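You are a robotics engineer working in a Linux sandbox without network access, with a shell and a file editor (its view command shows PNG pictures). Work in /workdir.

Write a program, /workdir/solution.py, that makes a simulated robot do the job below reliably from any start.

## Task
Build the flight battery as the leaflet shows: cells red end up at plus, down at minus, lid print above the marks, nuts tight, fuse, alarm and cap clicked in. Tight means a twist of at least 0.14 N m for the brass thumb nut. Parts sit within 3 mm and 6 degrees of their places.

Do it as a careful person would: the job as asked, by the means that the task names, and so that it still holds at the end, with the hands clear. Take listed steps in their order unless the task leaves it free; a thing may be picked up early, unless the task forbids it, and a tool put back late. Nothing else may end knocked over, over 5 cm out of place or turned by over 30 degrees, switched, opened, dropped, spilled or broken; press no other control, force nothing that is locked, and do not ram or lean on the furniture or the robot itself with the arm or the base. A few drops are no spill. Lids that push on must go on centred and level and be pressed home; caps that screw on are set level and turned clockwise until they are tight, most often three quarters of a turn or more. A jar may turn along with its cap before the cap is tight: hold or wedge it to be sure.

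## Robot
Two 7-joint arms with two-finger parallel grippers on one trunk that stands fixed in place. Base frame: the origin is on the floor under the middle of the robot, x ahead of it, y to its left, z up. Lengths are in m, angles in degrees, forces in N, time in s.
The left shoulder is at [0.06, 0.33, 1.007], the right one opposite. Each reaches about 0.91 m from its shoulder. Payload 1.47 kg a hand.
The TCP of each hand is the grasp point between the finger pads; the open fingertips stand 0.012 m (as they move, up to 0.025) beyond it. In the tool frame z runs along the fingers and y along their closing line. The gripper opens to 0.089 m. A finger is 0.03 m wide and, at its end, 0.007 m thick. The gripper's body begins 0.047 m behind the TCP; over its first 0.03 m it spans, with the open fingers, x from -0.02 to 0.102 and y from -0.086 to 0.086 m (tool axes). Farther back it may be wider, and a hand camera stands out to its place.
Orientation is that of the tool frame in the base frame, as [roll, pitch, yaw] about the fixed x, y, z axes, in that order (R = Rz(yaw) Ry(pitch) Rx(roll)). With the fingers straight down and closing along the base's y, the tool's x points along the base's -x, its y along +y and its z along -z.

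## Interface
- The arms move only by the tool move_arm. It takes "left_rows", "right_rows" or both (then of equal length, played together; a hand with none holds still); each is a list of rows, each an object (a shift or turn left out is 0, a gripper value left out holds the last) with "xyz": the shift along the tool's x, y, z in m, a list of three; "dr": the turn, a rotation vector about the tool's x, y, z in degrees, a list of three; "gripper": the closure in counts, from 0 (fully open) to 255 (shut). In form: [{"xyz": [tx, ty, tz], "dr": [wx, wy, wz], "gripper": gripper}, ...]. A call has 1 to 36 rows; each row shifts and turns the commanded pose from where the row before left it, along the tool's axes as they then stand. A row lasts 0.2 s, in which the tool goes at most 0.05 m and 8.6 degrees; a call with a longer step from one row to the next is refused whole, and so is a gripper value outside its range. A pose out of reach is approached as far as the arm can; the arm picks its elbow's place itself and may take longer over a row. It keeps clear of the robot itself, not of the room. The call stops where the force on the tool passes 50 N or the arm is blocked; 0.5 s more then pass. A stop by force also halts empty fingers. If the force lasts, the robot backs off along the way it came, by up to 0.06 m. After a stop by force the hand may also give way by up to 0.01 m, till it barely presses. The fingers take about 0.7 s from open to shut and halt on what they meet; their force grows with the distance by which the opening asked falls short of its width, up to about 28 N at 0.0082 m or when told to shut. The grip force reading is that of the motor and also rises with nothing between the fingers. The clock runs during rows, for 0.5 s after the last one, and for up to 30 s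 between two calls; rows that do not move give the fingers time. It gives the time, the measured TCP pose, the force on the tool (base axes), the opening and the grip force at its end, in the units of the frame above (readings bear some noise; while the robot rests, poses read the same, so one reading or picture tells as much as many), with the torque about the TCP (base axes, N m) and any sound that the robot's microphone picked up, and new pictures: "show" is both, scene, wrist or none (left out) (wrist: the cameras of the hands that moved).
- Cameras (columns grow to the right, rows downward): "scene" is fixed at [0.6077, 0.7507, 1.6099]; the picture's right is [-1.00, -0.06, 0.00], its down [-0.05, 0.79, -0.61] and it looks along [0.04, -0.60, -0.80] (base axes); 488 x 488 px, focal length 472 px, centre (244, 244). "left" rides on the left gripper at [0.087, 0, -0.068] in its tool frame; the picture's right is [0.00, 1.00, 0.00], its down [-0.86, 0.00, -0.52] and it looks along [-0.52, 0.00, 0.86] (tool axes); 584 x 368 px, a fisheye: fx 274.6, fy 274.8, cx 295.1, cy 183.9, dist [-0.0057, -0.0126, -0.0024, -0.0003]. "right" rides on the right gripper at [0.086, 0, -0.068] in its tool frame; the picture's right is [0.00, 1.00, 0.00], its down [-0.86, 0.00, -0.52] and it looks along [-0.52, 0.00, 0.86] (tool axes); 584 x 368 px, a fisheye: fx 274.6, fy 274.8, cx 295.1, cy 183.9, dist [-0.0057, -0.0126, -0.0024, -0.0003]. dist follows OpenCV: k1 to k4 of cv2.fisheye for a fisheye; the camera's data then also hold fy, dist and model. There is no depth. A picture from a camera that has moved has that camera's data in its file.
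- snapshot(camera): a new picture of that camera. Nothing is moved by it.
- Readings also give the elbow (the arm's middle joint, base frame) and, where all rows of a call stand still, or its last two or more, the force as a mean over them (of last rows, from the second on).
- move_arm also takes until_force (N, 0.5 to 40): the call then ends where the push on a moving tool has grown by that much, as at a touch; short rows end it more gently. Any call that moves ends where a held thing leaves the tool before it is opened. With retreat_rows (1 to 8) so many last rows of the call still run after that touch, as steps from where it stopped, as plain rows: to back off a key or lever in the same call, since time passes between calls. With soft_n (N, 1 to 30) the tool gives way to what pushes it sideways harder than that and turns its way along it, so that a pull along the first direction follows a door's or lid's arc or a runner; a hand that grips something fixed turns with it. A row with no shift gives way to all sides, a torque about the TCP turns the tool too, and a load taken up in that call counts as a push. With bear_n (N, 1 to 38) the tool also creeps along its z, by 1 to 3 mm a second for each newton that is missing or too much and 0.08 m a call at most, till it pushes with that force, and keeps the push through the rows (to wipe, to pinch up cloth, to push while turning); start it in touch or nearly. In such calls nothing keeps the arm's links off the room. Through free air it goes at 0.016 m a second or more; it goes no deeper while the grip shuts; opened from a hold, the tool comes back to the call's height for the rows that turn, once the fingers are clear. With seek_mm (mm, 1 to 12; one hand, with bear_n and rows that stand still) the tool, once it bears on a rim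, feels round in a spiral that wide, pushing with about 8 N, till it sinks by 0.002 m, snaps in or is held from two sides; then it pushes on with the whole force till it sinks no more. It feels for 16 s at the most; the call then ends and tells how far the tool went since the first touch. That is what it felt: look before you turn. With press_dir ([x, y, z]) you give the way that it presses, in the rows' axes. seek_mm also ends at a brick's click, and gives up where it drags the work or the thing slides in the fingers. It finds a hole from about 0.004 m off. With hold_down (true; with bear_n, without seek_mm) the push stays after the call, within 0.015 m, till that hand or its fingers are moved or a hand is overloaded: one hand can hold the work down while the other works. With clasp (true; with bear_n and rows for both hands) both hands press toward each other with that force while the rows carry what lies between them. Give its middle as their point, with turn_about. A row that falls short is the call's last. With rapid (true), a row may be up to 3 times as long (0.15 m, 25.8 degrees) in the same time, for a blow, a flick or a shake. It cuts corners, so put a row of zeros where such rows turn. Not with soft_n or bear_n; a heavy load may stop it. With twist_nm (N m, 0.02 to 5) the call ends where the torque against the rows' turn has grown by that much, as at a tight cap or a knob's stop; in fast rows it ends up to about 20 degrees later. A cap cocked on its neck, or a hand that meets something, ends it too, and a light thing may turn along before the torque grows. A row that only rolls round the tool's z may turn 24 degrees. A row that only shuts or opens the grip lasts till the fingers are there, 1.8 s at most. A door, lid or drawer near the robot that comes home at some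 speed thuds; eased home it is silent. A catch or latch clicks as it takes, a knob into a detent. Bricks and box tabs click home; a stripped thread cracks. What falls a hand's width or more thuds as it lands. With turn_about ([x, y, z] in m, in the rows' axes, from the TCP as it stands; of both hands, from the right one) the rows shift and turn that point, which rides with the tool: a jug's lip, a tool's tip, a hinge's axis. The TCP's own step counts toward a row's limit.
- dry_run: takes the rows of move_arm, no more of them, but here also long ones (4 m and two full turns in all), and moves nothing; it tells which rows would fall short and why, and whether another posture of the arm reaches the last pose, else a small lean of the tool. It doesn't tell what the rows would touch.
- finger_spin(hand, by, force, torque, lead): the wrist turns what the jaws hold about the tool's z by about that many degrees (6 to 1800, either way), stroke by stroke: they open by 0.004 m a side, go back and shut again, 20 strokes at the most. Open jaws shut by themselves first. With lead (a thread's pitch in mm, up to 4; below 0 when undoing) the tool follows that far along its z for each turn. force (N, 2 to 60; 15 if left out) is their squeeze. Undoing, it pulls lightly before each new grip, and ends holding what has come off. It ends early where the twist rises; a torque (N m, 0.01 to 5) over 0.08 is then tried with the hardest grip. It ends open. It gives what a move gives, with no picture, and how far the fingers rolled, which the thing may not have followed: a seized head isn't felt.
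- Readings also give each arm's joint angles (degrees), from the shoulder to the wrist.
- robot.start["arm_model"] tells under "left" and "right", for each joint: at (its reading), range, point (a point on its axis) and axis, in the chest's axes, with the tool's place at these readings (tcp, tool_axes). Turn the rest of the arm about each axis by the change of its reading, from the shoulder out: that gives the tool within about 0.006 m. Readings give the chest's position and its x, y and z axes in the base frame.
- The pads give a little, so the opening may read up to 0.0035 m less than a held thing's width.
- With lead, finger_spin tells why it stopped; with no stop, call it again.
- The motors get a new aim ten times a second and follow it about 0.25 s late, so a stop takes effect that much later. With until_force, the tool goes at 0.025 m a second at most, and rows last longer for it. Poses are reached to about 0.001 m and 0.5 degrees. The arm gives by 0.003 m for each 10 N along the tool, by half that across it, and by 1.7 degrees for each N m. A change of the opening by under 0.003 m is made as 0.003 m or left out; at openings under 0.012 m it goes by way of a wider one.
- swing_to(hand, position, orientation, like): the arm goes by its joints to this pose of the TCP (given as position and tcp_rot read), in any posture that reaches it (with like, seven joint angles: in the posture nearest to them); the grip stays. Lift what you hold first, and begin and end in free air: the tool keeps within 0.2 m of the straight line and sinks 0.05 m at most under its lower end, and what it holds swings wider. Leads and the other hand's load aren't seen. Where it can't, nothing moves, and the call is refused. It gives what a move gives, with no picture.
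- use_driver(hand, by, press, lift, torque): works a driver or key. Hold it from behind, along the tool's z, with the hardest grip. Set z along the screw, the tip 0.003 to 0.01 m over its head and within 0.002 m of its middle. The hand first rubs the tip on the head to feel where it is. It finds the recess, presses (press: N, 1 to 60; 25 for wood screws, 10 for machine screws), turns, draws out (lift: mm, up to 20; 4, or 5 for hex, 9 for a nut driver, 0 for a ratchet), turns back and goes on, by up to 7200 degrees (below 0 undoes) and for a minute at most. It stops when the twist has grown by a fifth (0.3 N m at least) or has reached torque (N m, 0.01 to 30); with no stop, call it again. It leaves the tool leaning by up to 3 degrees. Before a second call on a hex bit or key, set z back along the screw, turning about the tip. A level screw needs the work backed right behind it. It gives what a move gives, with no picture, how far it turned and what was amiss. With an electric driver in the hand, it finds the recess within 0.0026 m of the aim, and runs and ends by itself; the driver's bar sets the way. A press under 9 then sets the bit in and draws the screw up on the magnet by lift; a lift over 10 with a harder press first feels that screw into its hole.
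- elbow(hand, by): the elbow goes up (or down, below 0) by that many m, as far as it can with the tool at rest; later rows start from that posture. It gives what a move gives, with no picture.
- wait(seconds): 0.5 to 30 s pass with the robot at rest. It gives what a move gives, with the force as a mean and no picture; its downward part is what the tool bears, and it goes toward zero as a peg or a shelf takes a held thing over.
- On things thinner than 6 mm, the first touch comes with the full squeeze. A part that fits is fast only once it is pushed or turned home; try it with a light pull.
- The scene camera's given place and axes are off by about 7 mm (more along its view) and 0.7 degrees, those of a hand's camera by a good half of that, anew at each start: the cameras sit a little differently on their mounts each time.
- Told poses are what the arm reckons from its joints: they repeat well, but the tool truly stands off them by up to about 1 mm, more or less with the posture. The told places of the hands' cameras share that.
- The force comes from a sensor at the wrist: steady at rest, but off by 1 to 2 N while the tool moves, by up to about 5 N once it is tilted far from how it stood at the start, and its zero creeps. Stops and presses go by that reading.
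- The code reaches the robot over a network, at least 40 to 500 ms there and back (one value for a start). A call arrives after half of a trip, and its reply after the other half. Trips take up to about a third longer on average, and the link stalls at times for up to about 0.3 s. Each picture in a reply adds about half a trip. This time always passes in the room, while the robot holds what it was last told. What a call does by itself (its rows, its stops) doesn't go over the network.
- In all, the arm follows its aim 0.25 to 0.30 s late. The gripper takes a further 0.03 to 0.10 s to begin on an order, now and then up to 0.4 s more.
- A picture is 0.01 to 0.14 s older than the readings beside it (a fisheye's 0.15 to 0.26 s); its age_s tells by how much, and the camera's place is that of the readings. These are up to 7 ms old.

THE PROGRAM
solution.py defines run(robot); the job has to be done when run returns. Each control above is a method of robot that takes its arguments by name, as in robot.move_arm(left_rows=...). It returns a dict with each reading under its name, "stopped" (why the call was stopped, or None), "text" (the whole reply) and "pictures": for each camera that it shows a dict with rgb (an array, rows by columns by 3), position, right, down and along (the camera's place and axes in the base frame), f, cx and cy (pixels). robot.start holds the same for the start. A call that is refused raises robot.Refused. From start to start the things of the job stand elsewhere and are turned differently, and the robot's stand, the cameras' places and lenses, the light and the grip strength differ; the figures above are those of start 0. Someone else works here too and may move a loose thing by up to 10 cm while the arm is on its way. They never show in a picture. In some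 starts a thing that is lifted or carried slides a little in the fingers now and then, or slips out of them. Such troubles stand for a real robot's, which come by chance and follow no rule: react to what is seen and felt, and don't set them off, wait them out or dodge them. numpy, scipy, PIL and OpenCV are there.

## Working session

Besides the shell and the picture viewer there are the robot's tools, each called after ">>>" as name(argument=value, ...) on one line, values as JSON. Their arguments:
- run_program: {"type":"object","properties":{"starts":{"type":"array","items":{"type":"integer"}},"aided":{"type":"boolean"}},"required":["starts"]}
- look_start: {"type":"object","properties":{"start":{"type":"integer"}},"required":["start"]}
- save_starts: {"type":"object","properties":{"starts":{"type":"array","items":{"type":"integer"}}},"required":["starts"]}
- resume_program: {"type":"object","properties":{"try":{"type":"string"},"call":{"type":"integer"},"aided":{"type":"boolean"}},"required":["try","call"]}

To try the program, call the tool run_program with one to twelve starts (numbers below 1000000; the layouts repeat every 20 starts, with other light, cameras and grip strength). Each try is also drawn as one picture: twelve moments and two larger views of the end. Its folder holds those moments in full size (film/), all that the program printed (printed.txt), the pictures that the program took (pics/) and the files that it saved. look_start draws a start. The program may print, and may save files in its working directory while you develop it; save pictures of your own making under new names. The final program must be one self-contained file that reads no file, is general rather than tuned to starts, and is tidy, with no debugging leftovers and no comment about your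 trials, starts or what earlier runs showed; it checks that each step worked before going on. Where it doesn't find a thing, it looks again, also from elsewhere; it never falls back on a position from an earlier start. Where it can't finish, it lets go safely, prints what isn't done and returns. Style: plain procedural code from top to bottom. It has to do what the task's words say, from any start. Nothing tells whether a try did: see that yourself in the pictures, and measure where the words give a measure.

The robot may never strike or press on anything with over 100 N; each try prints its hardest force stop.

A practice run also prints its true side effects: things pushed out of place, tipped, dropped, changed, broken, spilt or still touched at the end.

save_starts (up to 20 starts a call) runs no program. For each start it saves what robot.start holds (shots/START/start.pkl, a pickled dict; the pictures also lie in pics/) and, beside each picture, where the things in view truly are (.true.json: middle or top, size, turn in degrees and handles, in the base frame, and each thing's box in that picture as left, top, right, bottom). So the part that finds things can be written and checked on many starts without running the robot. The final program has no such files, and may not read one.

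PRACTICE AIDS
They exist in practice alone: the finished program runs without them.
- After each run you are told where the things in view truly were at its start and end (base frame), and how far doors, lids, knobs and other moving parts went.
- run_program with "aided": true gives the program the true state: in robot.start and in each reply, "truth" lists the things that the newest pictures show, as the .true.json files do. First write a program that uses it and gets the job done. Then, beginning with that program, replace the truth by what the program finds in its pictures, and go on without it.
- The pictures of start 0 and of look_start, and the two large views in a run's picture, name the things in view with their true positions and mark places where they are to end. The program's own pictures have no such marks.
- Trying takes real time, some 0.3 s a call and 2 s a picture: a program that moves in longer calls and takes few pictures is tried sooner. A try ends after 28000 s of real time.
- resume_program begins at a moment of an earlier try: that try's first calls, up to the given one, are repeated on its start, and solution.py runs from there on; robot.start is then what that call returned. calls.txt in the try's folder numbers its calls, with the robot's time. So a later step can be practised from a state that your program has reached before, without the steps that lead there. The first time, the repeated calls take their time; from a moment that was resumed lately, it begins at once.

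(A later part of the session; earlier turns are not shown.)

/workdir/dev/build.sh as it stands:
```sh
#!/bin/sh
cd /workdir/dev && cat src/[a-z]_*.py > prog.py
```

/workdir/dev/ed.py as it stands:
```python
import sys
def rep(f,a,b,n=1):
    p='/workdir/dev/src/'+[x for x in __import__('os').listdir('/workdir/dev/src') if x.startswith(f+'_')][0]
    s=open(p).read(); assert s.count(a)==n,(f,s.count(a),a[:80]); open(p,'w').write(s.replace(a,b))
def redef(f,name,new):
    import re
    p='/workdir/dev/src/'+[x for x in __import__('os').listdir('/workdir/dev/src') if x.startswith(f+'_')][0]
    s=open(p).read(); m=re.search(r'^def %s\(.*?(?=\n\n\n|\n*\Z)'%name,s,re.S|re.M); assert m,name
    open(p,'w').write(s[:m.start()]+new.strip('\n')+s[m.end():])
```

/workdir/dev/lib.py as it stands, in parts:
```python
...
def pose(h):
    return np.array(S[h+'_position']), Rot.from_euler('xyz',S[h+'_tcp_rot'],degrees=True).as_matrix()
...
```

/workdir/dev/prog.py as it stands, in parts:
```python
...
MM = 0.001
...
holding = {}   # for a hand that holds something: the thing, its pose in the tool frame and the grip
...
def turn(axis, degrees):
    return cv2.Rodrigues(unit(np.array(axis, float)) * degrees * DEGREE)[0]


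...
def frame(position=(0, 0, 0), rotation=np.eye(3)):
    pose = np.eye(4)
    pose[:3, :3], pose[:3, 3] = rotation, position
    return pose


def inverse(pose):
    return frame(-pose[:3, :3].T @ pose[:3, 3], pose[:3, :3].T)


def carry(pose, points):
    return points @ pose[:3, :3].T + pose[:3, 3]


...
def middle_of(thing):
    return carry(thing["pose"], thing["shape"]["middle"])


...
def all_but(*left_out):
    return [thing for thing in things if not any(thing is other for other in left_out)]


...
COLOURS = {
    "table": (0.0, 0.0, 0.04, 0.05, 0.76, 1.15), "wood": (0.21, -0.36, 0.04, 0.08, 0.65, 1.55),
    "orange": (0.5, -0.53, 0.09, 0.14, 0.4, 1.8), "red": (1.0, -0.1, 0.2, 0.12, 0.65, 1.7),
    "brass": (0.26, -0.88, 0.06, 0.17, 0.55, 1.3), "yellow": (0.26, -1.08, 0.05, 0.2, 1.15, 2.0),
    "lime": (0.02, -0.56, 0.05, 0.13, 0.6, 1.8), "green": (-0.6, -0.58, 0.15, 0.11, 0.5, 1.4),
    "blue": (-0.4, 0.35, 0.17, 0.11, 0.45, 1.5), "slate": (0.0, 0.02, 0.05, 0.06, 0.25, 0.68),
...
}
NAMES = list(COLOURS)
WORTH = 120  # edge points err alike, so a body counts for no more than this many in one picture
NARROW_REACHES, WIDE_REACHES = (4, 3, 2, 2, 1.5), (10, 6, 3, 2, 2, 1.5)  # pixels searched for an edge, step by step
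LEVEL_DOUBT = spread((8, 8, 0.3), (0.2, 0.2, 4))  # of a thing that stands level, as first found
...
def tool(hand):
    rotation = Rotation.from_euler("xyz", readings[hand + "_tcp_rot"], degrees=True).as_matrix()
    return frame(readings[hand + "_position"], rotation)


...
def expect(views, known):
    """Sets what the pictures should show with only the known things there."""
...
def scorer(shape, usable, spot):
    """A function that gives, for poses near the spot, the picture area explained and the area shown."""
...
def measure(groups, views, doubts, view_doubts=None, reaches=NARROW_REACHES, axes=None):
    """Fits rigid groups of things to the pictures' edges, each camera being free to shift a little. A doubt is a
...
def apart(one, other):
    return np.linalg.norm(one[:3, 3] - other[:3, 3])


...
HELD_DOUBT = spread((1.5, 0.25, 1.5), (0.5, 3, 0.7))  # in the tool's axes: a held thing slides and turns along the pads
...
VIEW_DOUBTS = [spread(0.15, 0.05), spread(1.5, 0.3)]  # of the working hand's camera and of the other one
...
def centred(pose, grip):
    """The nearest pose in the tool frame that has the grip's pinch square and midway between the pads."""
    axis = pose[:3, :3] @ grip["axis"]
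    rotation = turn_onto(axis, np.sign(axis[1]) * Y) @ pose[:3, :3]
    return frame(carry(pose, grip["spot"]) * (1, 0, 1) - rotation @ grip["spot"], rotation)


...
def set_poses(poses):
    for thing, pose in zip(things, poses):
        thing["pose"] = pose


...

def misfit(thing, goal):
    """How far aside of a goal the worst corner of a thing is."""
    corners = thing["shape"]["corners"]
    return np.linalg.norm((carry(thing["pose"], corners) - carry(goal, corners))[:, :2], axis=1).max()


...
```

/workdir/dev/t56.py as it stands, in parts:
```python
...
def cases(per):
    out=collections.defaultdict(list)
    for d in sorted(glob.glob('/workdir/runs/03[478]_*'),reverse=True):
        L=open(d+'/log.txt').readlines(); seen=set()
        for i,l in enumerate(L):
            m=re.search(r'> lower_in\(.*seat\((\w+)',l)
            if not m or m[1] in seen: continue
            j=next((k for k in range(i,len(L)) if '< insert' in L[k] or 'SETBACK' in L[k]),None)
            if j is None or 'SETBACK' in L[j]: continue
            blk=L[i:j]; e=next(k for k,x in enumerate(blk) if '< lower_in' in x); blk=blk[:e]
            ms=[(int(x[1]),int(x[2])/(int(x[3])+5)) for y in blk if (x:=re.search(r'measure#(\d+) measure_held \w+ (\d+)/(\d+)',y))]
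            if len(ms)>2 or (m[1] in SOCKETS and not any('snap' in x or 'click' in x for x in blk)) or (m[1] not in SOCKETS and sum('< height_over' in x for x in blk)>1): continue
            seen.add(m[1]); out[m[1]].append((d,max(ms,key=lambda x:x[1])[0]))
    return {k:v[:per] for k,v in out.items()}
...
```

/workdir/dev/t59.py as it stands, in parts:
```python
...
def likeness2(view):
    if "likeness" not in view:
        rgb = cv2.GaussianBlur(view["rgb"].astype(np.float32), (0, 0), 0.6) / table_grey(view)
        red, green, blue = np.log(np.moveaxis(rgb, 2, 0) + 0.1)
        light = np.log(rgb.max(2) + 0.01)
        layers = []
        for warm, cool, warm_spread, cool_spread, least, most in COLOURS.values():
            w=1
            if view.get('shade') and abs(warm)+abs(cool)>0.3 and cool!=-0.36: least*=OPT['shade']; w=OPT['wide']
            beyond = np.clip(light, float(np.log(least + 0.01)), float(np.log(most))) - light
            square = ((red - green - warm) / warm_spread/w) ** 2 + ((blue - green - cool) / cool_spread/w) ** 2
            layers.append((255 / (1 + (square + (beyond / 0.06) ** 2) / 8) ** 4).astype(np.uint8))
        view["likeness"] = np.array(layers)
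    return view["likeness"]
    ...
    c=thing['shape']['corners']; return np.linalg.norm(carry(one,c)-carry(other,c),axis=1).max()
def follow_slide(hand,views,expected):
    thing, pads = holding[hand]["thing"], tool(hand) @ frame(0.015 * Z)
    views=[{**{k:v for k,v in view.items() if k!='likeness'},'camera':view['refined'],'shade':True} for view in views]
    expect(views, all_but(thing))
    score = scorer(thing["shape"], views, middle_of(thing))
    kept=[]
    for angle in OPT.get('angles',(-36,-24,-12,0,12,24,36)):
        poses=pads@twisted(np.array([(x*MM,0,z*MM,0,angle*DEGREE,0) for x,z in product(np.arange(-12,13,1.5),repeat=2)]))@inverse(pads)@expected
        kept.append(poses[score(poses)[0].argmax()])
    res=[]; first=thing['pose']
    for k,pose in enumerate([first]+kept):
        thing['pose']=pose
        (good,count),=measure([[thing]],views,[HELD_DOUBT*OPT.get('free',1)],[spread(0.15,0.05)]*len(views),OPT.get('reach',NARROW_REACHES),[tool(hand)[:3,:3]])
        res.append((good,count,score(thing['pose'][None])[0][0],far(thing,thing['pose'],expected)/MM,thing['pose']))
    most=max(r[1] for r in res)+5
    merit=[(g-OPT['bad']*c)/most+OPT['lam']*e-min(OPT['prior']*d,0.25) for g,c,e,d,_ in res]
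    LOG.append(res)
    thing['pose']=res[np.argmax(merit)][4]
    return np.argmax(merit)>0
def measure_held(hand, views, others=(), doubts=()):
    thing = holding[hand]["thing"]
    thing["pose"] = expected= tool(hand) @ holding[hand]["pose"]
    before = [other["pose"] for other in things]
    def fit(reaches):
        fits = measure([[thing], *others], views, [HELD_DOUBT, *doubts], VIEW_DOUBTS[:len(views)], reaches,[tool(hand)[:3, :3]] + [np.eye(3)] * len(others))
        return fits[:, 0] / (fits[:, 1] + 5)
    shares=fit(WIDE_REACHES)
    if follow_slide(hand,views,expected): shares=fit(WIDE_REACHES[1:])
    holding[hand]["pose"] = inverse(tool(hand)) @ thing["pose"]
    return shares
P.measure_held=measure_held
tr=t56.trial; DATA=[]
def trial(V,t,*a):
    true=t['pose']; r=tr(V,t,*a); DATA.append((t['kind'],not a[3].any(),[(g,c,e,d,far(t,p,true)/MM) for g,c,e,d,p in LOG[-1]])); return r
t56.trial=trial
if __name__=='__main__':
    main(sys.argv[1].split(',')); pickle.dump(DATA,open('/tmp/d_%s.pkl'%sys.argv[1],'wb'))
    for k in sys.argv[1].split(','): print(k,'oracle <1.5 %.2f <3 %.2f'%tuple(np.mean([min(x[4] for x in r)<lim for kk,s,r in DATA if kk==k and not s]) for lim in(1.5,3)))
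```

```bash
cd /workdir/dev; cat src/e_grasps.py
```

```text
# ---------------------------------------------------------------- choosing grips

def pinch(spot, axis, width, depth, cost=0.0, fitting=True):
    """A place where the pads may bear on a part, and how far up the pads it should lie."""
    return {"spot": np.array(spot) * MM, "axis": axis, "width": width * MM, "depth": depth * MM,
            "cost": cost, "fitting": fitting}


PINCHES = {
    "base": [*[pinch((x, 0, 14), Y, 42, 5) for x in (-33, 33)], *[pinch((x, 0, 46), Y, 42, 7, 2) for x in (-87, 87)]],
    "rack": [pinch((0, -45, 14), axis, 31.2, 3) for axis in (X, Y)],
    "cell": [pinch((0, 0, z), Y, 21, 7) for z in (8, 62)],
    "grid": [pinch((0, 0, 6), Y, 28, 4), *[pinch((x, 0, 19), X, 22, 5, 2, False) for x in (-88, 88)]],
    "link": [pinch((0, 0, 11.5), Y, 5.6, 4), pinch((0, 0, 10), X, 18, 3.5, 1), pinch((0, 0, 0.6), X, 42, 4, 3, False)],
    "panel": [pinch((x, 0, 83), Y, 3, 6, abs(x) / 20) for x in (0, -42, 42)],
    "lid": [pinch((0, 0, 7), Y, 42, 5), pinch((SOCKETS["alarm"], 0, 17), X, 24, 2.2, 3, False)],
    "nut": [pinch((0, 0, 10), Y, 20, 5)],
    "fuse": [pinch((0, 0, 13), X, 29, 4), pinch((0, 0, 13), Y, 9, 4, 1), pinch((0, 0, 6.2), Z, 27.6, 3, 2, False)],
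    "alarm": [pinch((0, 0, 13), X, 24, 5), pinch((0, 0, 13), Y, 15, 4, 1), pinch((0, 0, 7.6), Z, 27.6, 4, 2, False)],
    "cap": [pinch((0, 0, 10), X, 19, 4), pinch((0, 0, 10), Y, 12, 3, 1), pinch((0, 0, 4.5), Z, 23, 3.5, 2, False)],
}
# These lift a long part however it lies, and leave room for the other hand to take it.
PASSING_PINCHES = {
    "grid": [*[pinch((x, 0, 18), Y, 28, 5) for x in (-88, 88)], *[pinch((x, 0, 5), Y, 28, 4) for x in (-60, 60)],
             *[pinch((x, y, 5), Z, 10, 5) for x, y in product((-68, -45, 45, 68), (-10, 10))]],
    "lid": [*[pinch((x, 0, 6), Y, 42, 4) for x in (-75, -45, 45, 75)],
            *[pinch((x, y, 6), Z, 12, 5) for x, y in product((-70, -45, 45, 70), (-16, 16))]],
    "panel": [pinch((0, 0, 44.5), Z, 89, 0.3),
              *[pinch((x, 0, z), Y, 3, 5) for x in (-73, 73) for z in (6, 44.5, 83)]],
}
# Where on the pad a pinch may lie: mm across it, the share of the pinch's depth, and a cost.
PAD_PLACES = [*[(across, share, abs(across + 1) / 12 + 1.5 * (1 - share))
                for across in (-11.5, -7, 0, 5, 9) for share in (1, 0.6)],
              (-13.5, 0.6, 2), (11, 0.6, 2), (-14.5, 0.35, 2.8), (12, 0.35, 2.8)]


@lru_cache(maxsize=None)
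def grips_of(kind, passing=False):
    """All the tool's poses in a part's frame that put a pinch between the pads."""
    grips = []
    choices = (PASSING_PINCHES[kind], range(0, 360, 15), PAD_PLACES[:10]) if passing else (
        PINCHES[kind], range(0, 360, 6), PAD_PLACES)
    for hold, angle, (across, share, cost), sign in product(*choices, (1, -1)):
        along = turn(hold["axis"], angle) @ (Y if hold["axis"] is Z else -Z)
        rotation = np.c_[np.cross(sign * hold["axis"], along), sign * hold["axis"], along]
        position = hold["spot"] + rotation @ (-across * MM, 0, share * hold["depth"] - tip_at(hold["width"]))
        pose = frame(position, rotation)
        if gap(hand_shape(round(hold["width"] / MM) + 1), pose, shape_of(kind)["skin"], MM) > 0:
            fitting = hold["fitting"] and (kind != "nut" or angle == across == 0)
            grips.append({**hold, "kind": kind, "pose": pose, "cost": hold["cost"] + cost, "fitting": fitting})
    return grips


def symmetries(kind):
    """The turns that leave a part as it is."""
    step = {"cell": 15, "nut": 15, "base": 360, "lid": 360, "rack": 360}.get(kind, 180)
    return np.array([frame(rotation=turn(Z, angle)) for angle in range(0, 360, step)])


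def pick_variants(thing):
    """The poses that a thing might as well have."""
    pose, kind = thing["pose"], thing["kind"]
    if kind in ("cell", "nut"):
        pose = pose @ frame(rotation=turn(Z, np.degrees(np.arctan2(pose[2, 1], pose[2, 0])) if abs(pose[2, 2]) < 0.98
                                          else -np.degrees(np.arctan2(pose[1, 0], pose[0, 0])) * pose[2, 2]))
    elif kind == "panel" and pose[2, 2] < 0:
        pose = flipped(thing["shape"], pose, X, 180)
    return pose @ symmetries(kind)


def effort(hand, poses, width, approach=0.07 * Z):
    """A first cost for tool poses, from their lean and reach, also at the start of the approach to them.
    It is endless where a corner would be in the table."""
    tip = tip_at(width) / MM
    corners = np.array([(-15.5, 0, tip), (12.2, 0, tip), (15, 0, tip - 1.2), (118, 0, -56), (-63, 0, -78)]) * MM
    usable = ((poses[..., 2, :3] @ corners.T).min(-1) + poses[..., 2, 3] > TABLE) & (poses[..., 2, 2] < 0.05)
    costs, poses = np.full(usable.shape, np.inf), poses[usable]
    lean = np.degrees(np.arccos(np.clip(-poses[:, 2, 2], -1, 1)))
    reach = np.maximum(stretch(hand, poses), stretch(hand, frame(approach) @ poses))
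    costs[usable] = np.where(reach < 0.988, (lean / 40) ** 1.5 + 20 * np.maximum(reach - 0.94, 0), np.inf)
    return costs


def way_out(pose):
    """The direction nearest to straight up in which open fingers leave what is between them."""
    return unit(Z - pose[2, 1] * pose[:3, 1] - abs(pose[2, 1]) * pose[:3, 2])


def hand_room(width, pose, cloud, rises=(0,)):
    shape = hand_shape(round(width / MM))
    room = height_of(shape, pose)
    for rise in rises:
        if room > 0:
            room = min(room, gap(shape, shifted(pose, rise * way_out(pose)), cloud, 4 * MM))
    return room


def best_stand(hand, grip, poses, parts, cloud, costs, limit, approach=0.05 * Z):
    """The cheapest of the tool poses that the hand reaches, from the approach on, with room to open: its cost,
    index and opening. Each pose has the part's pose that goes with it."""
    best, skin = (limit, None, None), shape_of(grip["kind"])["skin"]
    order = np.argsort(costs)[:np.count_nonzero(costs < limit)][:120]
    order = order[height_of(hand_shape(round(grip["width"] / MM)), poses[order]) > 0.7 * MM] if len(order) else order
    for k in order[:12]:
        if costs[k] >= best[0] or hand_room(grip["width"], poses[k], cloud) < 0.5 * MM:
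            continue
        with_part = np.r_[cloud, carry(parts[k], skin)]
        plays = np.array([2.5, 5, 8, 11]) * MM
        rooms = np.array([hand_room(opening, poses[k], with_part, (0, 0.008, 0.02, 0.04))
                          for opening in grip["width"] + 2 * plays])
        rooms = np.minimum(rooms[:-1], 3 * MM) * np.where(rooms[1:] > 0.5 * MM, 1, 0.5)
        room, play = max(zip(rooms, plays), key=lambda pair: pair[0] + 0.1 * pair[1])
        cost = costs[k] + 0.4 * (3 - room / MM)
        angles = posture(hand, poses[k]) if room > 0.5 * MM and cost < best[0] else None
        if angles is not None and cost + strain(angles) < best[0] and arm_gap(hand, angles, cloud) > 0.01:
            above = posture(hand, shifted(poses[k], approach))
            if above is not None and np.abs(above - angles).max() < 90:
                best = cost + strain(angles), k, grip["width"] + 2 * play
    return best


def is_alike(one, other):
    twist = twist_between(one["pose"], other["pose"])
    return one["kind"] == other["kind"] and np.linalg.norm(twist[:3]) < 0.02 and np.linalg.norm(twist[3:]) < 20 * DEGREE


def disfavour(hand, grip):
    return sum(1.5 for old in shunned if old["hand"] == hand and is_alike(old["grip"], grip))


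def plan_transfer(thing, goals, goal_costs, way_in=None, riders=()):
    """The best hand and grip to take a thing, with its riders, and set it at one of the goals, or None. A part
    that is to be fitted there has a way in, and needs a grip that is good for that."""
    starts = pick_variants(thing)
    fitting, approach = way_in is not None, 0.07 * Z if way_in is None else way_in
    cosines = (np.einsum("sij,gij->sg", starts[:, :3, :3], goals[:, :3, :3]) - 1) / 2
    turning = np.maximum(np.arccos(np.clip(cosines, -1, 1)) / DEGREE - 35, 0) / 90
    cloud, staying, options = cloud_of(all_but(thing)), cloud_of(all_but(thing, *riders)), []
    for hand, grip in product(HANDS, grips_of(thing["kind"])):
        picks = effort(hand, starts @ grip["pose"], grip["width"]) + grip["cost"]
        if picks.min() < np.inf and (grip["fitting"] or not fitting):
            picks += disfavour(hand, grip)
            places = effort(hand, goals @ grip["pose"], grip["width"], approach) + goal_costs
            least = (turning + places).min(1)
            options.append(((picks + least).min(), hand, grip, picks, places, least))
    best, plan = 40, None
    for bound, hand, grip, picks, places, least in sorted(options, key=lambda option: option[0]):
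        if bound > best - 0.4:
            break
        taking = partial(best_stand, hand, grip, starts @ grip["pose"], [thing["pose"]] * len(starts), cloud)
        cost, start, _ = taking(picks + least, best)
        if start is None:
            continue
        cost, goal, release = best_stand(hand, grip, goals @ grip["pose"], goals, staying,
                                         places + turning[start], best - cost + least[start], approach)
        if goal is None:
            continue
        cost, start, opening = taking(picks + cost + turning[:, goal] - turning[start, goal], best)
        if start is not None:
            best, plan = cost, {"hand": hand, "grip": grip, "opening": opening, "release": release, "cost": cost,
                                "pick": inverse(thing["pose"]) @ starts[start] @ grip["pose"], "goal": goals[goal]}
    return plan


def resting_places(thing, rotations, spots, margin, others):
    """For each rotation and spot, the pose in which a thing rests there on the bare table or a bare board,
    and the room that it has, where that is over the margin."""
    shape, boards = thing["shape"], [other for other in others if other["kind"] in BOARDS]
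    holders = cloud_of(boards)
    cloud = np.r_[cloud_of(other for other in others if other["kind"] not in BOARDS),
                  holders[holders[:, 2] > TABLE + 11 * MM]]
    for rotation, spot in product(rotations, spots):
        pose = frame((*spot, TABLE), rotation) @ frame(-shape["middle"])
        corners = carry(pose, shape["corners"])
        level = TABLE if corners[:, 0].min() > FRONT and np.abs(corners[:, 1]).max() < 0.56 else np.nan
        for board in boards:
            plate = board["shape"]["blocks"][0]
            beyond = (np.abs(carry(inverse(board["pose"]), corners)[:, :2]) - plate["half"][:2]).max(1)
            level += 2 * plate["half"][2] if beyond.max() < -5 * MM else 0 if beyond.min() > 8 * MM else np.nan
        pose = shifted(pose, (level - corners[:, 2].min()) * Z)
        if np.isfinite(level) and (room := gap(shape, pose, cloud, 0.07)) > margin:
            yield pose, room


def staging_goals(thing, pose, up):
    """Ways to let go of a thing so that it comes to rest as in this pose, turned any way, with their costs.
    A side that should be up and is not had best point at the robot: a leaning hand can take it from there.
    A plug does not stay upright."""
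    shape, goals, costs = thing["shape"], [], []
    middle = frame(carry(pose, shape["middle"]))
    turns = np.array([middle @ frame(rotation=turn(Z, yaw)) @ inverse(middle)
                      for yaw in range(0, 360, 20 if is_small(thing) else 180)])
    lean = {"link": 30, "nut": 12, "cell": 5}.get(thing["kind"], 0) * (pose[2, :3] @ up > 0.9)
    for axis, angle in [(X, 0), *product((X, Y), (-lean / 2, lean / 2, -lean, lean) if lean else ())]:
        leaning = flipped(shape, pose, axis, angle)
        upright_cost = 20 if thing["kind"] in SOCKETS else 1.5 * abs(angle) / max(lean, 1)
        for drop in (0, 3, 6) if pose[2, :3] @ up > 0.9 else (0, 3, 6, 10):
            poses = turns @ shifted(leaning, (drop * MM - height_of(shape, leaning)) * Z)
            ups = poses[:, :3, :3] @ up
            goals += list(poses)
            costs += list(np.where(ups[:, 2] > 0.9, upright_cost, 10 + 6 * (ups[:, 0] > -0.7)) + drop / 4)
    return goals, np.array(costs)


def staging_choices(thing, up, target, keep_off=0.0):
    """Goals for a thing with the wanted side up, or else on its side, at a few free places in front of the robot,
    and their costs. Places with room beside the target are best."""
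    long, goals, costs = not is_small(thing), [], []
    spots = [spot for spot in product(np.arange(0.55, 0.75, 0.03), np.arange(-0.54, 0.55, 0.03))
             if np.linalg.norm(spot - target[:2]) > keep_off]
    side = X if thing["kind"] in ("cell", "nut") else Y
    stays_up = long or (thing["pose"][2, :3] @ up > 0.8 and thing["kind"] not in SOCKETS)

    def price(pose, room):
        crosses = over_pack(np.linspace(thing["pose"], pose, 20)[:, :3, 3]).any()
        return (3 * abs(pose[1, 3] - target[1]) + 5 * abs(pose[0, 3] - 0.57) + 25 * (0.07 - room)
                + 3 * (apart(pose, thing["pose"]) < 0.05) + crosses)

    for rest in [up] if stays_up else [up, side, -side]:
        rotations = [turn(Z, yaw) @ turn_onto(rest, Z) for yaw in ((50, 70, 90, 110, 130) if long else (0,))]
        places, kept = resting_places(thing, rotations, spots, 0.012 if long else 0.025, all_but(thing)), []
        for pose, room in sorted(places, key=lambda place: price(*place)):
            if len(kept) < (14 if long else 5) and all(apart(pose, other) > (0.06 if long else 0.13) for other in kept):
                kept.append(pose)
                more_goals, more_costs = staging_goals(thing, pose, up)
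                goals, costs = goals + more_goals, np.r_[costs, more_costs + price(pose, room)]
    require(goals, f"there is no room to set the {thing['kind']} down")
    return np.array(goals), costs


def plan_staging(thing, up, goals, way_in):
    """A plan to set a part down, or None, and whether the part can be fitted from there or stood up."""
    stages, costs = staging_choices(thing, up, goals[0][:3, 3])
    before, tried = thing["pose"], []
    upright = (stages[:, 2, :3] @ up > 0.9) & (thing["kind"] not in SOCKETS)
    while len(tried) < 6 and (plan := plan_transfer(thing, stages, costs)):
        thing["pose"] = settled(thing["shape"], plan["goal"])
        sequel = plan_transfer(thing, goals, np.zeros(len(goals)), way_in) or (
            thing["pose"][2, :3] @ up < 0.9 and upright.any() and plan_transfer(thing, stages[upright], costs[upright]))
        thing["pose"] = before
        if sequel:
            return plan, True
        tried.append(plan)
        costs = np.where([sameness(thing["kind"], stage, plan["goal"]) < 0.03 for stage in stages], np.inf, costs)
    return tried[0] if tried else None, False


def plans_at(hand, thing, grips, poses, approach):
    """Ways for a hand to hold a thing in one of these poses: four at most for each pinch, either way round."""
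    cloud, plans = cloud_of(all_but(thing)), []
    costs = [effort(hand, poses @ grip["pose"], grip["width"], approach) + grip["cost"] for grip in grips]
    for k in np.argsort([cost.min() for cost in costs]):
        grip = grips[k]
        rivals = [plan["grip"] for plan in plans
                  if plan["grip"]["spot"] is grip["spot"] and plan["grip"]["pose"][:3, 1] @ grip["pose"][:3, 1] > 0]
        if len(rivals) < 4 and not any(is_alike(rival, grip) for rival in rivals):
            cost, best, opening = best_stand(hand, grip, poses @ grip["pose"], poses, cloud, costs[k], 9, approach)
            if best is not None:
                plans.append({"hand": hand, "grip": grip, "goal": poses[best], "opening": opening, "release": opening,
                              "cost": cost + disfavour(hand, grip)})
    return plans


def meeting_for(thing, plans):
    """A pose in the air in which two hands can hold a thing as their plans say, or None."""
    one, other = (plan["grip"]["pose"] for plan in plans)
    shapes = [hand_shape(round(plan["opening"] / MM)) for plan in plans]
    for back, ahead in ((0.04, 0), (0.02, 0), (0, 0), (0, 0.02), (0, 0.04)):
        if gap(shapes[0], one @ frame(-back * Z), carry(other @ frame(-ahead * Z), shapes[1]["skin"])) < 5 * MM:
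            return None
    poses = np.array([frame(spot, turn(Z, yaw) @ turn(X, roll)) @ frame(-thing["shape"]["middle"])
                      for spot in product((0.55, 0.62, 0.69), (-0.25, -0.15, 0, 0.15, 0.25), (0.92, 0.98))
                      for yaw, roll in product(range(0, 360, 30), range(0, 360, 15))])
    costs = 3 * over_pack(poses[:, :3, 3]) + 10 * (poses[:, 2, 3] - TABLE)
    for plan in plans:
        stands = poses @ plan["grip"]["pose"]
        costs += effort(plan["hand"], stands, plan["opening"]) + 6 * side_of(plan["hand"]) * stands[:, 1, 2]
    cloud, found = cloud_of(all_but(thing)), []
    for k in np.argsort(costs)[:min(np.isfinite(costs).sum(), 80)]:
        stands = [poses[k] @ plan["grip"]["pose"] for plan in plans]
        arms = [(plan["hand"], posture(plan["hand"], stand)) for plan, stand in zip(plans, stands)]
        if all(angles is not None and min(gap(shape, stand, cloud), height_of(shape, stand)) > 0.03
               for (_, angles), shape, stand in zip(arms, shapes, stands)):
            if arm_gap(*arms[0], np.r_[cloud, arm_skin(*arms[1])]) > 0.02 and arm_gap(*arms[1], cloud) > 0.02:
                found.append((costs[k] + sum(strain(angles) for _, angles in arms), k))
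    return poses[min(found)[1]] if found else None


def plan_handover(thing, goals, way_in):
    """Plans for one hand to lift a long part and for the other to fit it, and the pose in which it changes
    hands. None if there are none."""
    fitting, pairs = [grip for grip in grips_of(thing["kind"]) if grip["fitting"]], []
    for hand in HANDS:
        pairs += product(plans_at(hand, thing, grips_of(thing["kind"], True), pick_variants(thing), 0.07 * Z),
                         plans_at(OTHER[hand], thing, fitting, goals, way_in))
    for first, second in sorted(pairs, key=lambda pair: pair[0]["cost"] + pair[1]["cost"]):
        if (meeting := meeting_for(thing, (first, second))) is not None:
            return ({**first, "pick": inverse(thing["pose"]) @ first["goal"] @ first["grip"]["pose"]},
                    {**second, "pick": second["grip"]["pose"]}, meeting)
    return None
```

```bash
cd /workdir/dev; cp -r src src_038; cat > /tmp/e1.py <<'EOF'
from ed import *
rep('c','''NAMES = list(COLOURS)
''','''NAMES = list(COLOURS)
VIVID = ("orange", "red", "brass", "yellow", "lime", "green", "blue")  # these can be told in the shade too
''')
rep('c','''        for warm, cool, warm_spread, cool_spread, least, most in COLOURS.values():
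''','''        for name, (warm, cool, warm_spread, cool_spread, least, most) in COLOURS.items():
            least *= 0.35 if view.get("shaded") and name in VIVID else 1
''')
redef('f','follow_slide','''
def corner_moves(thing, pose):
    """How each corner of a thing would move if it took this pose."""
    return carry(pose, thing["shape"]["corners"]) - carry(thing["pose"], thing["shape"]["corners"])


def follow_slide(hand, views, expected):
    """Tries whether the held thing's colours and edges fit better if it has slid and turned between the pads,
    in pictures that have just been measured. Gives whether they do."""
    thing, pads = holding[hand]["thing"], tool(hand) @ frame(0.015 * Z)
    views = [{**view, "camera": view["refined"], "shaded": True, "likeness": None} for view in views]
    expect(views, all_but(thing))
    score, guesses, found = scorer(thing["shape"], views, middle_of(thing)), [thing["pose"]], []
    shifts = np.array([x * X + z * Z for x, z in product(np.arange(-12, 13, 1.5) * MM, repeat=2)])
    for angle in (-38, -24, -14, -6, 0, 6, 14, 24, 38):
        poses = pads @ np.array([frame(shift, turn(Y, angle)) for shift in shifts]) @ inverse(pads) @ expected
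        guesses.append(poses[score(poses)[0].argmax()])
    for thing["pose"] in guesses:
        (good, count), = measure([[thing]], views, [HELD_DOUBT], VIEW_DOUBTS[:1] * len(views), (8, 4, 3, 2, 1.5),
                                 [pads[:3, :3]])
        moved = np.linalg.norm(corner_moves(thing, expected), axis=1).max()
        found.append((good, count, 0.5 * score(thing["pose"][None])[0][0] - min(10 * moved, 0.25), thing["pose"]))
    goods, counts, merits, poses = map(np.array, zip(*found))
    best = np.argmax((goods - 0.3 * counts) / (counts.max() + 5) + merits)
    thing["pose"] = poses[best]
    return best > 0
''')
redef('f','measure_held','''
def measure_held(hand, views, others=(), doubts=()):
    """Measures the held thing in the fingers, and other groups with it. Gives the share of each that fits."""
    thing = holding[hand]["thing"]
    thing["pose"] = expected = tool(hand) @ centred(holding[hand]["pose"], holding[hand]["grip"])
    before = [other["pose"] for other in things]

    def fitted_shares(reaches):
        fits = measure([[thing], *others], views, [HELD_DOUBT, *doubts], VIEW_DOUBTS[:len(views)], reaches,
                       [tool(hand)[:3, :3]] + [np.eye(3)] * len(others))
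        return fits[:, 0] / (fits[:, 1] + 5)

    shares = fitted_shares(WIDE_REACHES)
    if (shares[0] < 0.72 or apart(thing["pose"], expected) > 2 * MM) and follow_slide(hand, views, expected):
        shares = fitted_shares(WIDE_REACHES[1:])
    if shares[0] <= 0.3:
        set_poses(before)
    holding[hand]["pose"] = inverse(tool(hand)) @ thing["pose"]
    return shares
''')
rep('c','if "likeness" not in view:','if view.get("likeness") is None:')
redef('g','misfit','''
def misfit(thing, goal):
    """How far aside of a goal the worst corner of a thing is."""
    return np.linalg.norm(corner_moves(thing, goal)[:, :2], axis=1).max()
''')
EOF
PYTHONPATH=. python3 /tmp/e1.py; ./build.sh; (time python3 t56.py cap,alarm,fuse > /tmp/a1.txt 2>&1) 2>/tmp/t1.txt & (python3 t56.py link,nut,cell,panel > /tmp/a2.txt 2>&1); wait; cat /tmp/a1.txt /tmp/a2.txt /tmp/t1.txt
```

```text
/workdir/dev/t56.py:40: UserWarning: Gimbal lock detected. Setting third angle to zero since it is not possible to uniquely determine all angles.
  if __name__=='__main__': main(sys.argv[1].split(','))
cap still [0.3 0.2 1.1 0.3 0.2 0.3 0.3 0.6] slid: <1.5 0.84 <3 1.00 >6 0.00
alarm still [1.1 0.1 0.3 0.5 0.1 0.2 0.2 0.2] slid: <1.5 0.97 <3 0.97 >6 0.00
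fuse still [0.3 0.2 0.4 0.5 0.1 0.3 0.3 0.2] slid: <1.5 1.00 <3 1.00 >6 0.00
link still [0.5 1.5 1.6 0.7 0.3 0.4 0.4 0.3] slid: <1.5 0.72 <3 0.81 >6 0.12
nut still [0.5 0.7 0.2 0.2 0.2 1.2 0.2 0.4] slid: <1.5 0.91 <3 0.94 >6 0.00
cell still [0.1 0.1 0.2 0.1 0.2 0.1 0.1 0.2] slid: <1.5 1.00 <3 1.00 >6 0.00
panel still [0.3 0.1 0.4 0.4 0.5 0.1 0.2 0.4] slid: <1.5 0.69 <3 0.91 >6 0.06

real	2m19.871s
user	2m16.021s
sys	0m1.005s
```

```bash
cd /workdir; grep -n -i "rack" runs/038_start709/log.txt | cut -c1-260 | head -40
```

```text
32:  53   70  < search(rack [0.7, 0.35] 0.3300) = rack[727.9 304.7 749.7] up[0. 0. 1.] yaw-79.6 m0.70 f0.60 3s
52:  53   70  measure#1 take_stock tray 1787/2069 d[-0.32 -0.07 -0.12] r[-0. -0.  0.]; rack 2505/3731 d[ 0.17  0.03 -0.21] r[-0. -0.  0.]
778: 721 1223  > slide_rack(rack[728.1 304.7 750. ] up[-0. -0.  1.] yaw-79.6 m0.70 f0.60)
779: 721 1223   > slide(rack[728.1 304.7 750. ] up[-0. -0.  1.] yaw-79.6 m0.70 f0.60 [panel[772.8 313.4 792.5] up[ 0.   -0.02  1.  ] yaw-79.6 m0.76 f0.81,panel[841.9 325.6 792.5] up[-0.01  0.01  1.  ] yaw100.4 m0.78 f0.74] 0)
780: 721 1223    < plan_transfer(rack[728.1 304.7 750. ] up[-0. -0.  1.] yaw-79.6 m0.70 f0.60 arr [0.0]) = plan(left c0.1 Y place lean 0 open 47/47) 3s
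781: 721 1223    > grasp(rack[728.1 304.7 750. ] up[-0. -0.  1.] yaw-79.6 m0.70 f0.60 plan(left c0.1 Y place lean 0 open 47/47) [])
784: 730 1243     measure#91 grasp rack 543/712 d[-0.5  -0.79 -0.21] r[ 0.5 -0.2  0. ]
785: 730 1243     measure#92 grasp rack 574/711 d[-0.46 -0.78  0.13] r[ 0.6 -0.2 -0. ]
796: 738 1260  < slide_rack = None 4s
1430:1282 2482 > slide_rack(rack[623.7 303.9 750.2] up[-0. -0.  1.] yaw-79.6 m0.70 f0.60 0.0341)
1431:1282 2482  > slide(rack[623.7 303.9 750.2] up[-0. -0.  1.] yaw-79.6 m0.70 f0.60 [nut[611.9 192.6 855.5] up[-0.  0.  1.] yaw-96.6 m0.78 f0.82] 0.0341)
1432:1282 2482   < plan_transfer(rack[623.7 303.9 750.2] up[-0. -0.  1.] yaw-79.6 m0.70 f0.60 arr [0.0]) = plan(left c0.1 X place lean 0 open 47/47) 
1433:1282 2482   > grasp(rack[623.7 303.9 750.2] up[-0. -0.  1.] yaw-79.6 m0.70 f0.60 plan(left c0.1 X place lean 0 open 47/47) [])
1436:1291 2498    measure#163 grasp rack 268/867 d[ 1.36 -0.96 -1.21] r[-2.  -1.2  0.2]
1437:1291 2498    SETBACK grasp the rack is not where it was
1452:1321 2542  measure#165 is_there rack 1355/3498 d[1.05 5.14 0.73] r[ 0.   0.  -0.4]
1456:1321 2542  < search(rack [0.7, 0.35] 0.3300) = rack[624.1 325.6 749.8] up[0. 0. 1.] yaw-81.8 m0.89 f0.68 3s
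1457:1321 2542  measure#167 take_stock tray 2080/2294 d[-0.12  0.21 -0.11] r[ 0.  -0.1 -0. ]; rack 2763/4124 d[-0.06 -0.07 -0.14] r[-0. -0.  0.]
1459:1321 2542 > slide_rack(rack[624.  325.6 750. ] up[-0. -0.  1.] yaw-81.8 m0.89 f0.68 2.2624)
1460:1321 2542  > slide(rack[624.  325.6 750. ] up[-0. -0.  1.] yaw-81.8 m0.89 f0.68 [] 2.2624)
1461:1321 2542   < plan_transfer(rack[624.  325.6 750. ] up[-0. -0.  1.] yaw-81.8 m0.89 f0.68 arr [0.0]) = plan(left c0.1 Y place lean 0 open 47/47) 
1462:1321 2542   > grasp(rack[624.  325.6 750. ] up[-0. -0.  1.] yaw-81.8 m0.89 f0.68 plan(left c0.1 Y place lean 0 open 47/47) [])
1465:1326 2555    measure#168 grasp rack 722/1108 d[ 0.22 -0.63 -1.48] r[0.1 0.4 0. ]
1466:1326 2555    measure#169 grasp rack 743/1102 d[ 0.37 -0.61 -0.1 ] r[ 0.5 -0.3 -0. ]
1477:1334 2572 < slide_rack = None 
1478:1334 2572 > slide_rack(rack[728.3 340.8 750.4] up[0. 0. 1.] yaw-79.5 m0.89 f0.68 -0.0658)
1479:1334 2572  > slide(rack[728.3 340.8 750.4] up[0. 0. 1.] yaw-79.5 m0.89 f0.68 [] -0.0658)
1480:1334 2572   < plan_transfer(rack[728.3 340.8 750.4] up[0. 0. 1.] yaw-79.5 m0.89 f0.68 arr [0.0]) = plan(left c0.1 Y place lean 0 open 47/47) 
1481:1334 2572   > grasp(rack[728.3 340.8 750.4] up[0. 0. 1.] yaw-79.5 m0.89 f0.68 plan(left c0.1 Y place lean 0 open 47/47) [])
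1484:1339 2582    measure#170 grasp rack 831/1131 d[ 0.24  1.25 -0.44] r[-0.5 -0.1  0. ]
1485:1339 2582    measure#171 grasp rack 833/1131 d[ 0.24  1.3  -0.46] r[-0.5 -0.1  0. ]
1496:1347 2595 < slide_rack = None 
1497:1347 2595 > slide_rack(rack[728.6 342.2 750.1] up[-0.  0.  1.] yaw-79.6 m0.89 f0.68 0.0344)
1498:1347 2595  > slide(rack[728.6 342.2 750.1] up[-0.  0.  1.] yaw-79.6 m0.89 f0.68 [] 0.0344)
1499:1347 2595   < plan_transfer(rack[728.6 342.2 750.1] up[-0.  0.  1.] yaw-79.6 m0.89 f0.68 arr [0.0]) = plan(left c1.6 X place lean 0 open 47/47) 3s
1500:1347 2595   > grasp(rack[728.6 342.2 750.1] up[-0.  0.  1.] yaw-79.6 m0.89 f0.68 plan(left c1.6 X place lean 0 open 47/47) [])
1503:1351 2604    measure#172 grasp rack 692/877 d[-1.13 -0.69 -0.97] r[-0.3 -0.4  0. ]
1504:1351 2604    measure#173 grasp rack 693/876 d[-1.12 -0.72 -1.02] r[-0.3 -0.4 -0. ]
1515:1359 2618 < slide_rack = None 4s
1516:1359 2618 > slide_rack(rack[727.4 341.  749.8] up[-0. -0.  1.] yaw-79.9 m0.89 f0.68 0.3346)
```

```bash
cd /workdir; grep -n "base\[" runs/038_start709/log.txt | cut -c1-170 | head -12; grep -n "find_pack\|SETBACK" runs/038_start709/log.txt | cut -c1-200; sed -n 1446,1458p runs/038_start709/log.txt | cut -c1-200; ls runs/038_start709 | head -30; ls runs/038_start709/film; cat dev/src/b_shapes.py | grep -n -A8 '"rack"'
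```

```text
33:  53   70  < search(base [0.7, 0.0] 1) = base[689.8  41.6 799.8] up[ 0. -0.  1.] yaw44.3 m0.79 f0.74 
55:  53   70  < site_for(base[689.8  41.6 799.8] up[-0.  0.  1.] yaw44.3 m0.79 f0.74 [cell[694.5 237.6 783. ] up[-0. -0. -1.] yaw85.1 m0.75 f0.82,cell[630.6 225.7 783. ] 
56:  53   70  > inspect(base[689.8  41.6 799.8] up[-0.  0.  1.] yaw44.3 m0.79 f0.74)
62:  65  117  < plan_transfer(base[689.6  41.4 799.8] up[0. 0. 1.] yaw44.2 m0.79 f0.74 arr [0.0, 0.0]) = plan(left c0.9 Y place lean 0 open 58/58) 4s
63:  65  117  > pick(base[689.6  41.4 799.8] up[0. 0. 1.] yaw44.2 m0.79 f0.74 plan(left c0.9 Y place lean 0 open 58/58))
64:  65  117   > grasp(base[689.6  41.4 799.8] up[0. 0. 1.] yaw44.2 m0.79 f0.74 plan(left c0.9 Y place lean 0 open 58/58))
86:  88  161  > inspect(base[610.6  -0.2 799.9] up[-0.  0.  1.] yaw89.9 m0.79 f0.74)
451: 434  731    > find_pack()
453: 434  731    < find_pack = None 
1232:1099 2205    > find_pack()
1235:1099 2205    < find_pack = None 4s
1437:1291 2498    SETBACK grasp the rack is not where it was
1453:1321 2542  > find_pack()
1455:1321 2542  < find_pack = None 
1308 2521  . move_arm right [ 420.1 -500.2 1000.2] F [-0.3, -0.3, 0.2] T [0.05, -0.02, 0.02] w88.7  
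1311 2526  views [(259, 'r')]
1314 2529  views [(260, 'r')]
1317 2534  views [(261, 'r')]
1320 2539  views [(262, 'r')]
1321 2542  measure#164 is_there tray 1485/1670 d[ 0.06  0.01 -0.31] r[0. 0. 0.]
1321 2542  measure#165 is_there rack 1355/3498 d[1.05 5.14 0.73] r[ 0.   0.  -0.4]
1321 2542  > find_pack()
1321 2542   measure#166 is_there lid 413/443 d[ 0.58 -0.09 -0.13] r[ 0.  -0.   0.1]
1321 2542  < find_pack = None 
1321 2542  < search(rack [0.7, 0.35] 0.3300) = rack[624.1 325.6 749.8] up[0. 0. 1.] yaw-81.8 m0.89 f0.68 3s
1321 2542  measure#167 take_stock tray 2080/2294 d[-0.12  0.21 -0.11] r[ 0.  -0.1 -0. ]; rack 2763/4124 d[-0.06 -0.07 -0.14] r[-0. -0.  0.]
1321 2542 < take_stock = None 8s
calls.txt
film
film.png
log.txt
meas001.pkl
meas002.pkl
meas003.pkl
meas004.pkl
meas005.pkl
meas006.pkl
meas007.pkl
meas008.pkl
meas009.pkl
meas010.pkl
meas011.pkl
meas012.pkl
meas013.pkl
meas014.pkl
meas015.pkl
meas016.pkl
meas017.pkl
meas018.pkl
meas019.pkl
meas020.pkl
meas021.pkl
meas022.pkl
meas023.pkl
meas024.pkl
meas025.pkl
meas026.pkl
00_0s.png
01_46s.png
02_158s.png
03_253s.png
04_391s.png
05_741s.png
06_912s.png
07_1245s.png
08_1535s.png
09_1992s.png
10_2728s.png
11_3009s.png
34:    "rack": [box("wood", 110, 145, (0, 8)),
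35-             *[slab(colour, middle, (half, half), (8, 18)) for middle in product((-60, 0, 60), (-110, -45))
36-               for colour, half in (("wood", 15.6), ("hole", 11.9))],
37-             *[slab(colour, (0, y), half, (8, 20)) for y in (46.3, 116.3)
38-               for colour, half in (("wood", (86, 7.4)), ("hole", (80.5, 2.2)))]],
39-    "leaflet": [box("white", 8, 222, (0, 310))],  # with a margin all round
40-}
41:BOARDS = ("tray", "rack")
42-KEY_COLOURS = {"link": "red"}  # what shows a part from afar, where that isn't its first block
43-AXES = np.r_[np.eye(3), -np.eye(3)]
44-# What may point up as a part rests, where that isn't just any axis.
45-RESTS = {"link": unit(np.array([Z, -Z, (0, 1, -0.28), (0, -1, -0.28)])),
46-         **dict.fromkeys(("cell", "nut"), np.r_[[Z, -Z], outwards(1, 0.02)])}
47-
48-
49-def tip_at(width):
```

```bash
cd /workdir; sed -n 1225,1240p runs/038_start709/log.txt | cut -c1-220; sed -n 447,456p runs/038_start709/log.txt | cut -c1-220; grep -n "measure_held" runs/038_start709/log.txt | tail -12 | cut -c1-200
```

```text
1088 2188    measure#144 is_there lid 45/361 d[ 1.21 -0.42  0.3 ] r[ 0.  0. -0.]
1089 2188    . move_arm left [ 420.2  500.2 1000.1] F [0.9, -0.6, -0.1] T [0.09, 0.13, 0.04] w88.4  
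1092 2192    views [(224, 'l')]
1095 2197    views [(225, 'l')]
1098 2202    views [(226, 'l')]
1098 2202    travel FAILED left P[543.1 129.9 927.2] z[ 0.5  -0.13 -0.86] x[ 0.83 -0.22  0.52]
1098 2202    travel FAILED left P[543.2 129.9 977.2] z[ 0.5  -0.13 -0.86] x[ 0.83 -0.22  0.52]
1099 2205    > find_pack()
1099 2205     measure#145 is_there lid 21/52 d[ 1.02 -0.64  0.01] r[ 0.  -0.   0.2]
1099 2205     < search(pack of 16 [0.6101, -0.0013, 0.74] 0.2000) = pack of 16[600.6 103.6 801.5] up[0. 0. 1.] yaw-96.4 m0.70 f0.84 4s
1099 2205    < find_pack = None 4s
1100 2212    > watch(right seat(fuse [-41.   0.  20.]) P[-41.1  -0.   20. ] z[-0.  0.  1.] x[ 1.  0. -0.])
1101 2216    < watch = True 
1101 2216    > align([right,left] seat(fuse [-41.   0.  20.]) P[-41.1  -0.   20. ] z[-0.  0.  1.] x[ 1.  0. -0.] 0.0250)
1105 2218     views [(227, 'r'), (228, 'l')]
1105 2218     measure#146 measure_held fuse 253/323 d[ 0.44  0.04 -0.68] r[0.1 1.2 0.1]; lid 535/636 d[ 1.06 -0.02 -0.43] r[-0.  -0.  -0.3]
 423  714    views [(91, 'l')]
 426  719    views [(92, 'l')]
 429  723    views [(93, 'l')]
 433  729    views [(94, 'l')]
 434  731    > find_pack()
 434  731     measure#48 is_there base 677/803 d[-0.97 -0.14  0.15] r[ 0.  -0.  -0.1]
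 434  731    < find_pack = None 
 435  732    > watch(right seat(grid [ 0.  0. 71.]) P[ 0. -0. 71.] z[-0.  0.  1.] x[ 1.  0. -0.])
 436  738    < watch = True 
 436  738    > align([right,left] seat(grid [ 0.  0. 71.]) P[ 0. -0. 71.] z[-0.  0.  1.] x[ 1.  0. -0.] 0.0670)
1076: 973 1770     measure#129 measure_held nut 102/152 d[-0.01  0.3   0.25] r[2.3 0.  0. ]; lid 316/388 d[-0.1   0.48 -0.35] r[-0.  -0.   0.1]
1084: 977 1773     measure#131 measure_held nut 105/150 d[-0.02  0.35  0.15] r[-0. -0. -0.]; lid 331/394 d[ 0.13  0.24 -0.31] r[-0.  -0.   0.1]
1086: 977 1773     measure#132 measure_held nut 57/165 d[-0.09  0.35  0.89] r[ 1.6 -0.1  0. ]; lid 333/395 d[ 0.18  0.23 -0.32] r[-0.  -0.   0.1]
1240:1105 2218     measure#146 measure_held fuse 253/323 d[ 0.44  0.04 -0.68] r[0.1 1.2 0.1]; lid 535/636 d[ 1.06 -0.02 -0.43] r[-0.  -0.  -0.3]
1243:1109 2222     measure#147 measure_held fuse 242/322 d[-0.01  0.16  0.28] r[-0.  -0.8  0.1]; lid 526/625 d[ 0.17  0.13 -0.57] r[-0. -0. -0.]
1250:1113 2225     measure#148 measure_held fuse 259/323 d[-0.13  0.19 -0.06] r[ 0.2  0.  -0.7]; lid 463/581 d[ 0.19 -0.15 -0.45] r[-0.  -0.   0.1]
1304:1172 2321     measure#152 measure_held alarm 212/326 d[-0.1   0.17 -0.37] r[ 0.2  2.5 -0.1]; lid 546/661 d[-0.06  0.12 -0.58] r[-0.  -0.   0.1]
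1306:1172 2321     measure#153 measure_held alarm 207/324 d[ 0.31  0.1  -0.28] r[-0.3 -0.6  0. ]; lid 543/665 d[-0.03  0.13 -0.6 ] r[-0.  -0.   0.1]
1313:1176 2326     measure#154 measure_held alarm 226/331 d[0.12 0.17 0.29] r[-0.2 -0.2 -0.2]; lid 542/632 d[ 0.12  0.06 -0.28] r[ 0. -0. -0.]
1315:1176 2326     measure#155 measure_held alarm 223/329 d[ 0.67  0.1  -0.18] r[-0.4 -1.7 -0.1]; lid 538/631 d[ 0.08  0.07 -0.27] r[ 0. -0. -0.]
1403:1267 2463     measure#161 measure_held cap 108/133 d[-0.45  0.17 -1.89] r[-0.  -0.5 -0. ]; lid 200/222 d[-0.49 -0.28 -0.51] r[-0.   0.   0.1]
1410:1271 2466     measure#162 measure_held cap 99/132 d[-0.21  0.13  0.16] r[ 0.1 -0.2 -0.1]; lid 213/234 d[-0.02 -0.24 -0.63] r[-0. -0.  0.]
```

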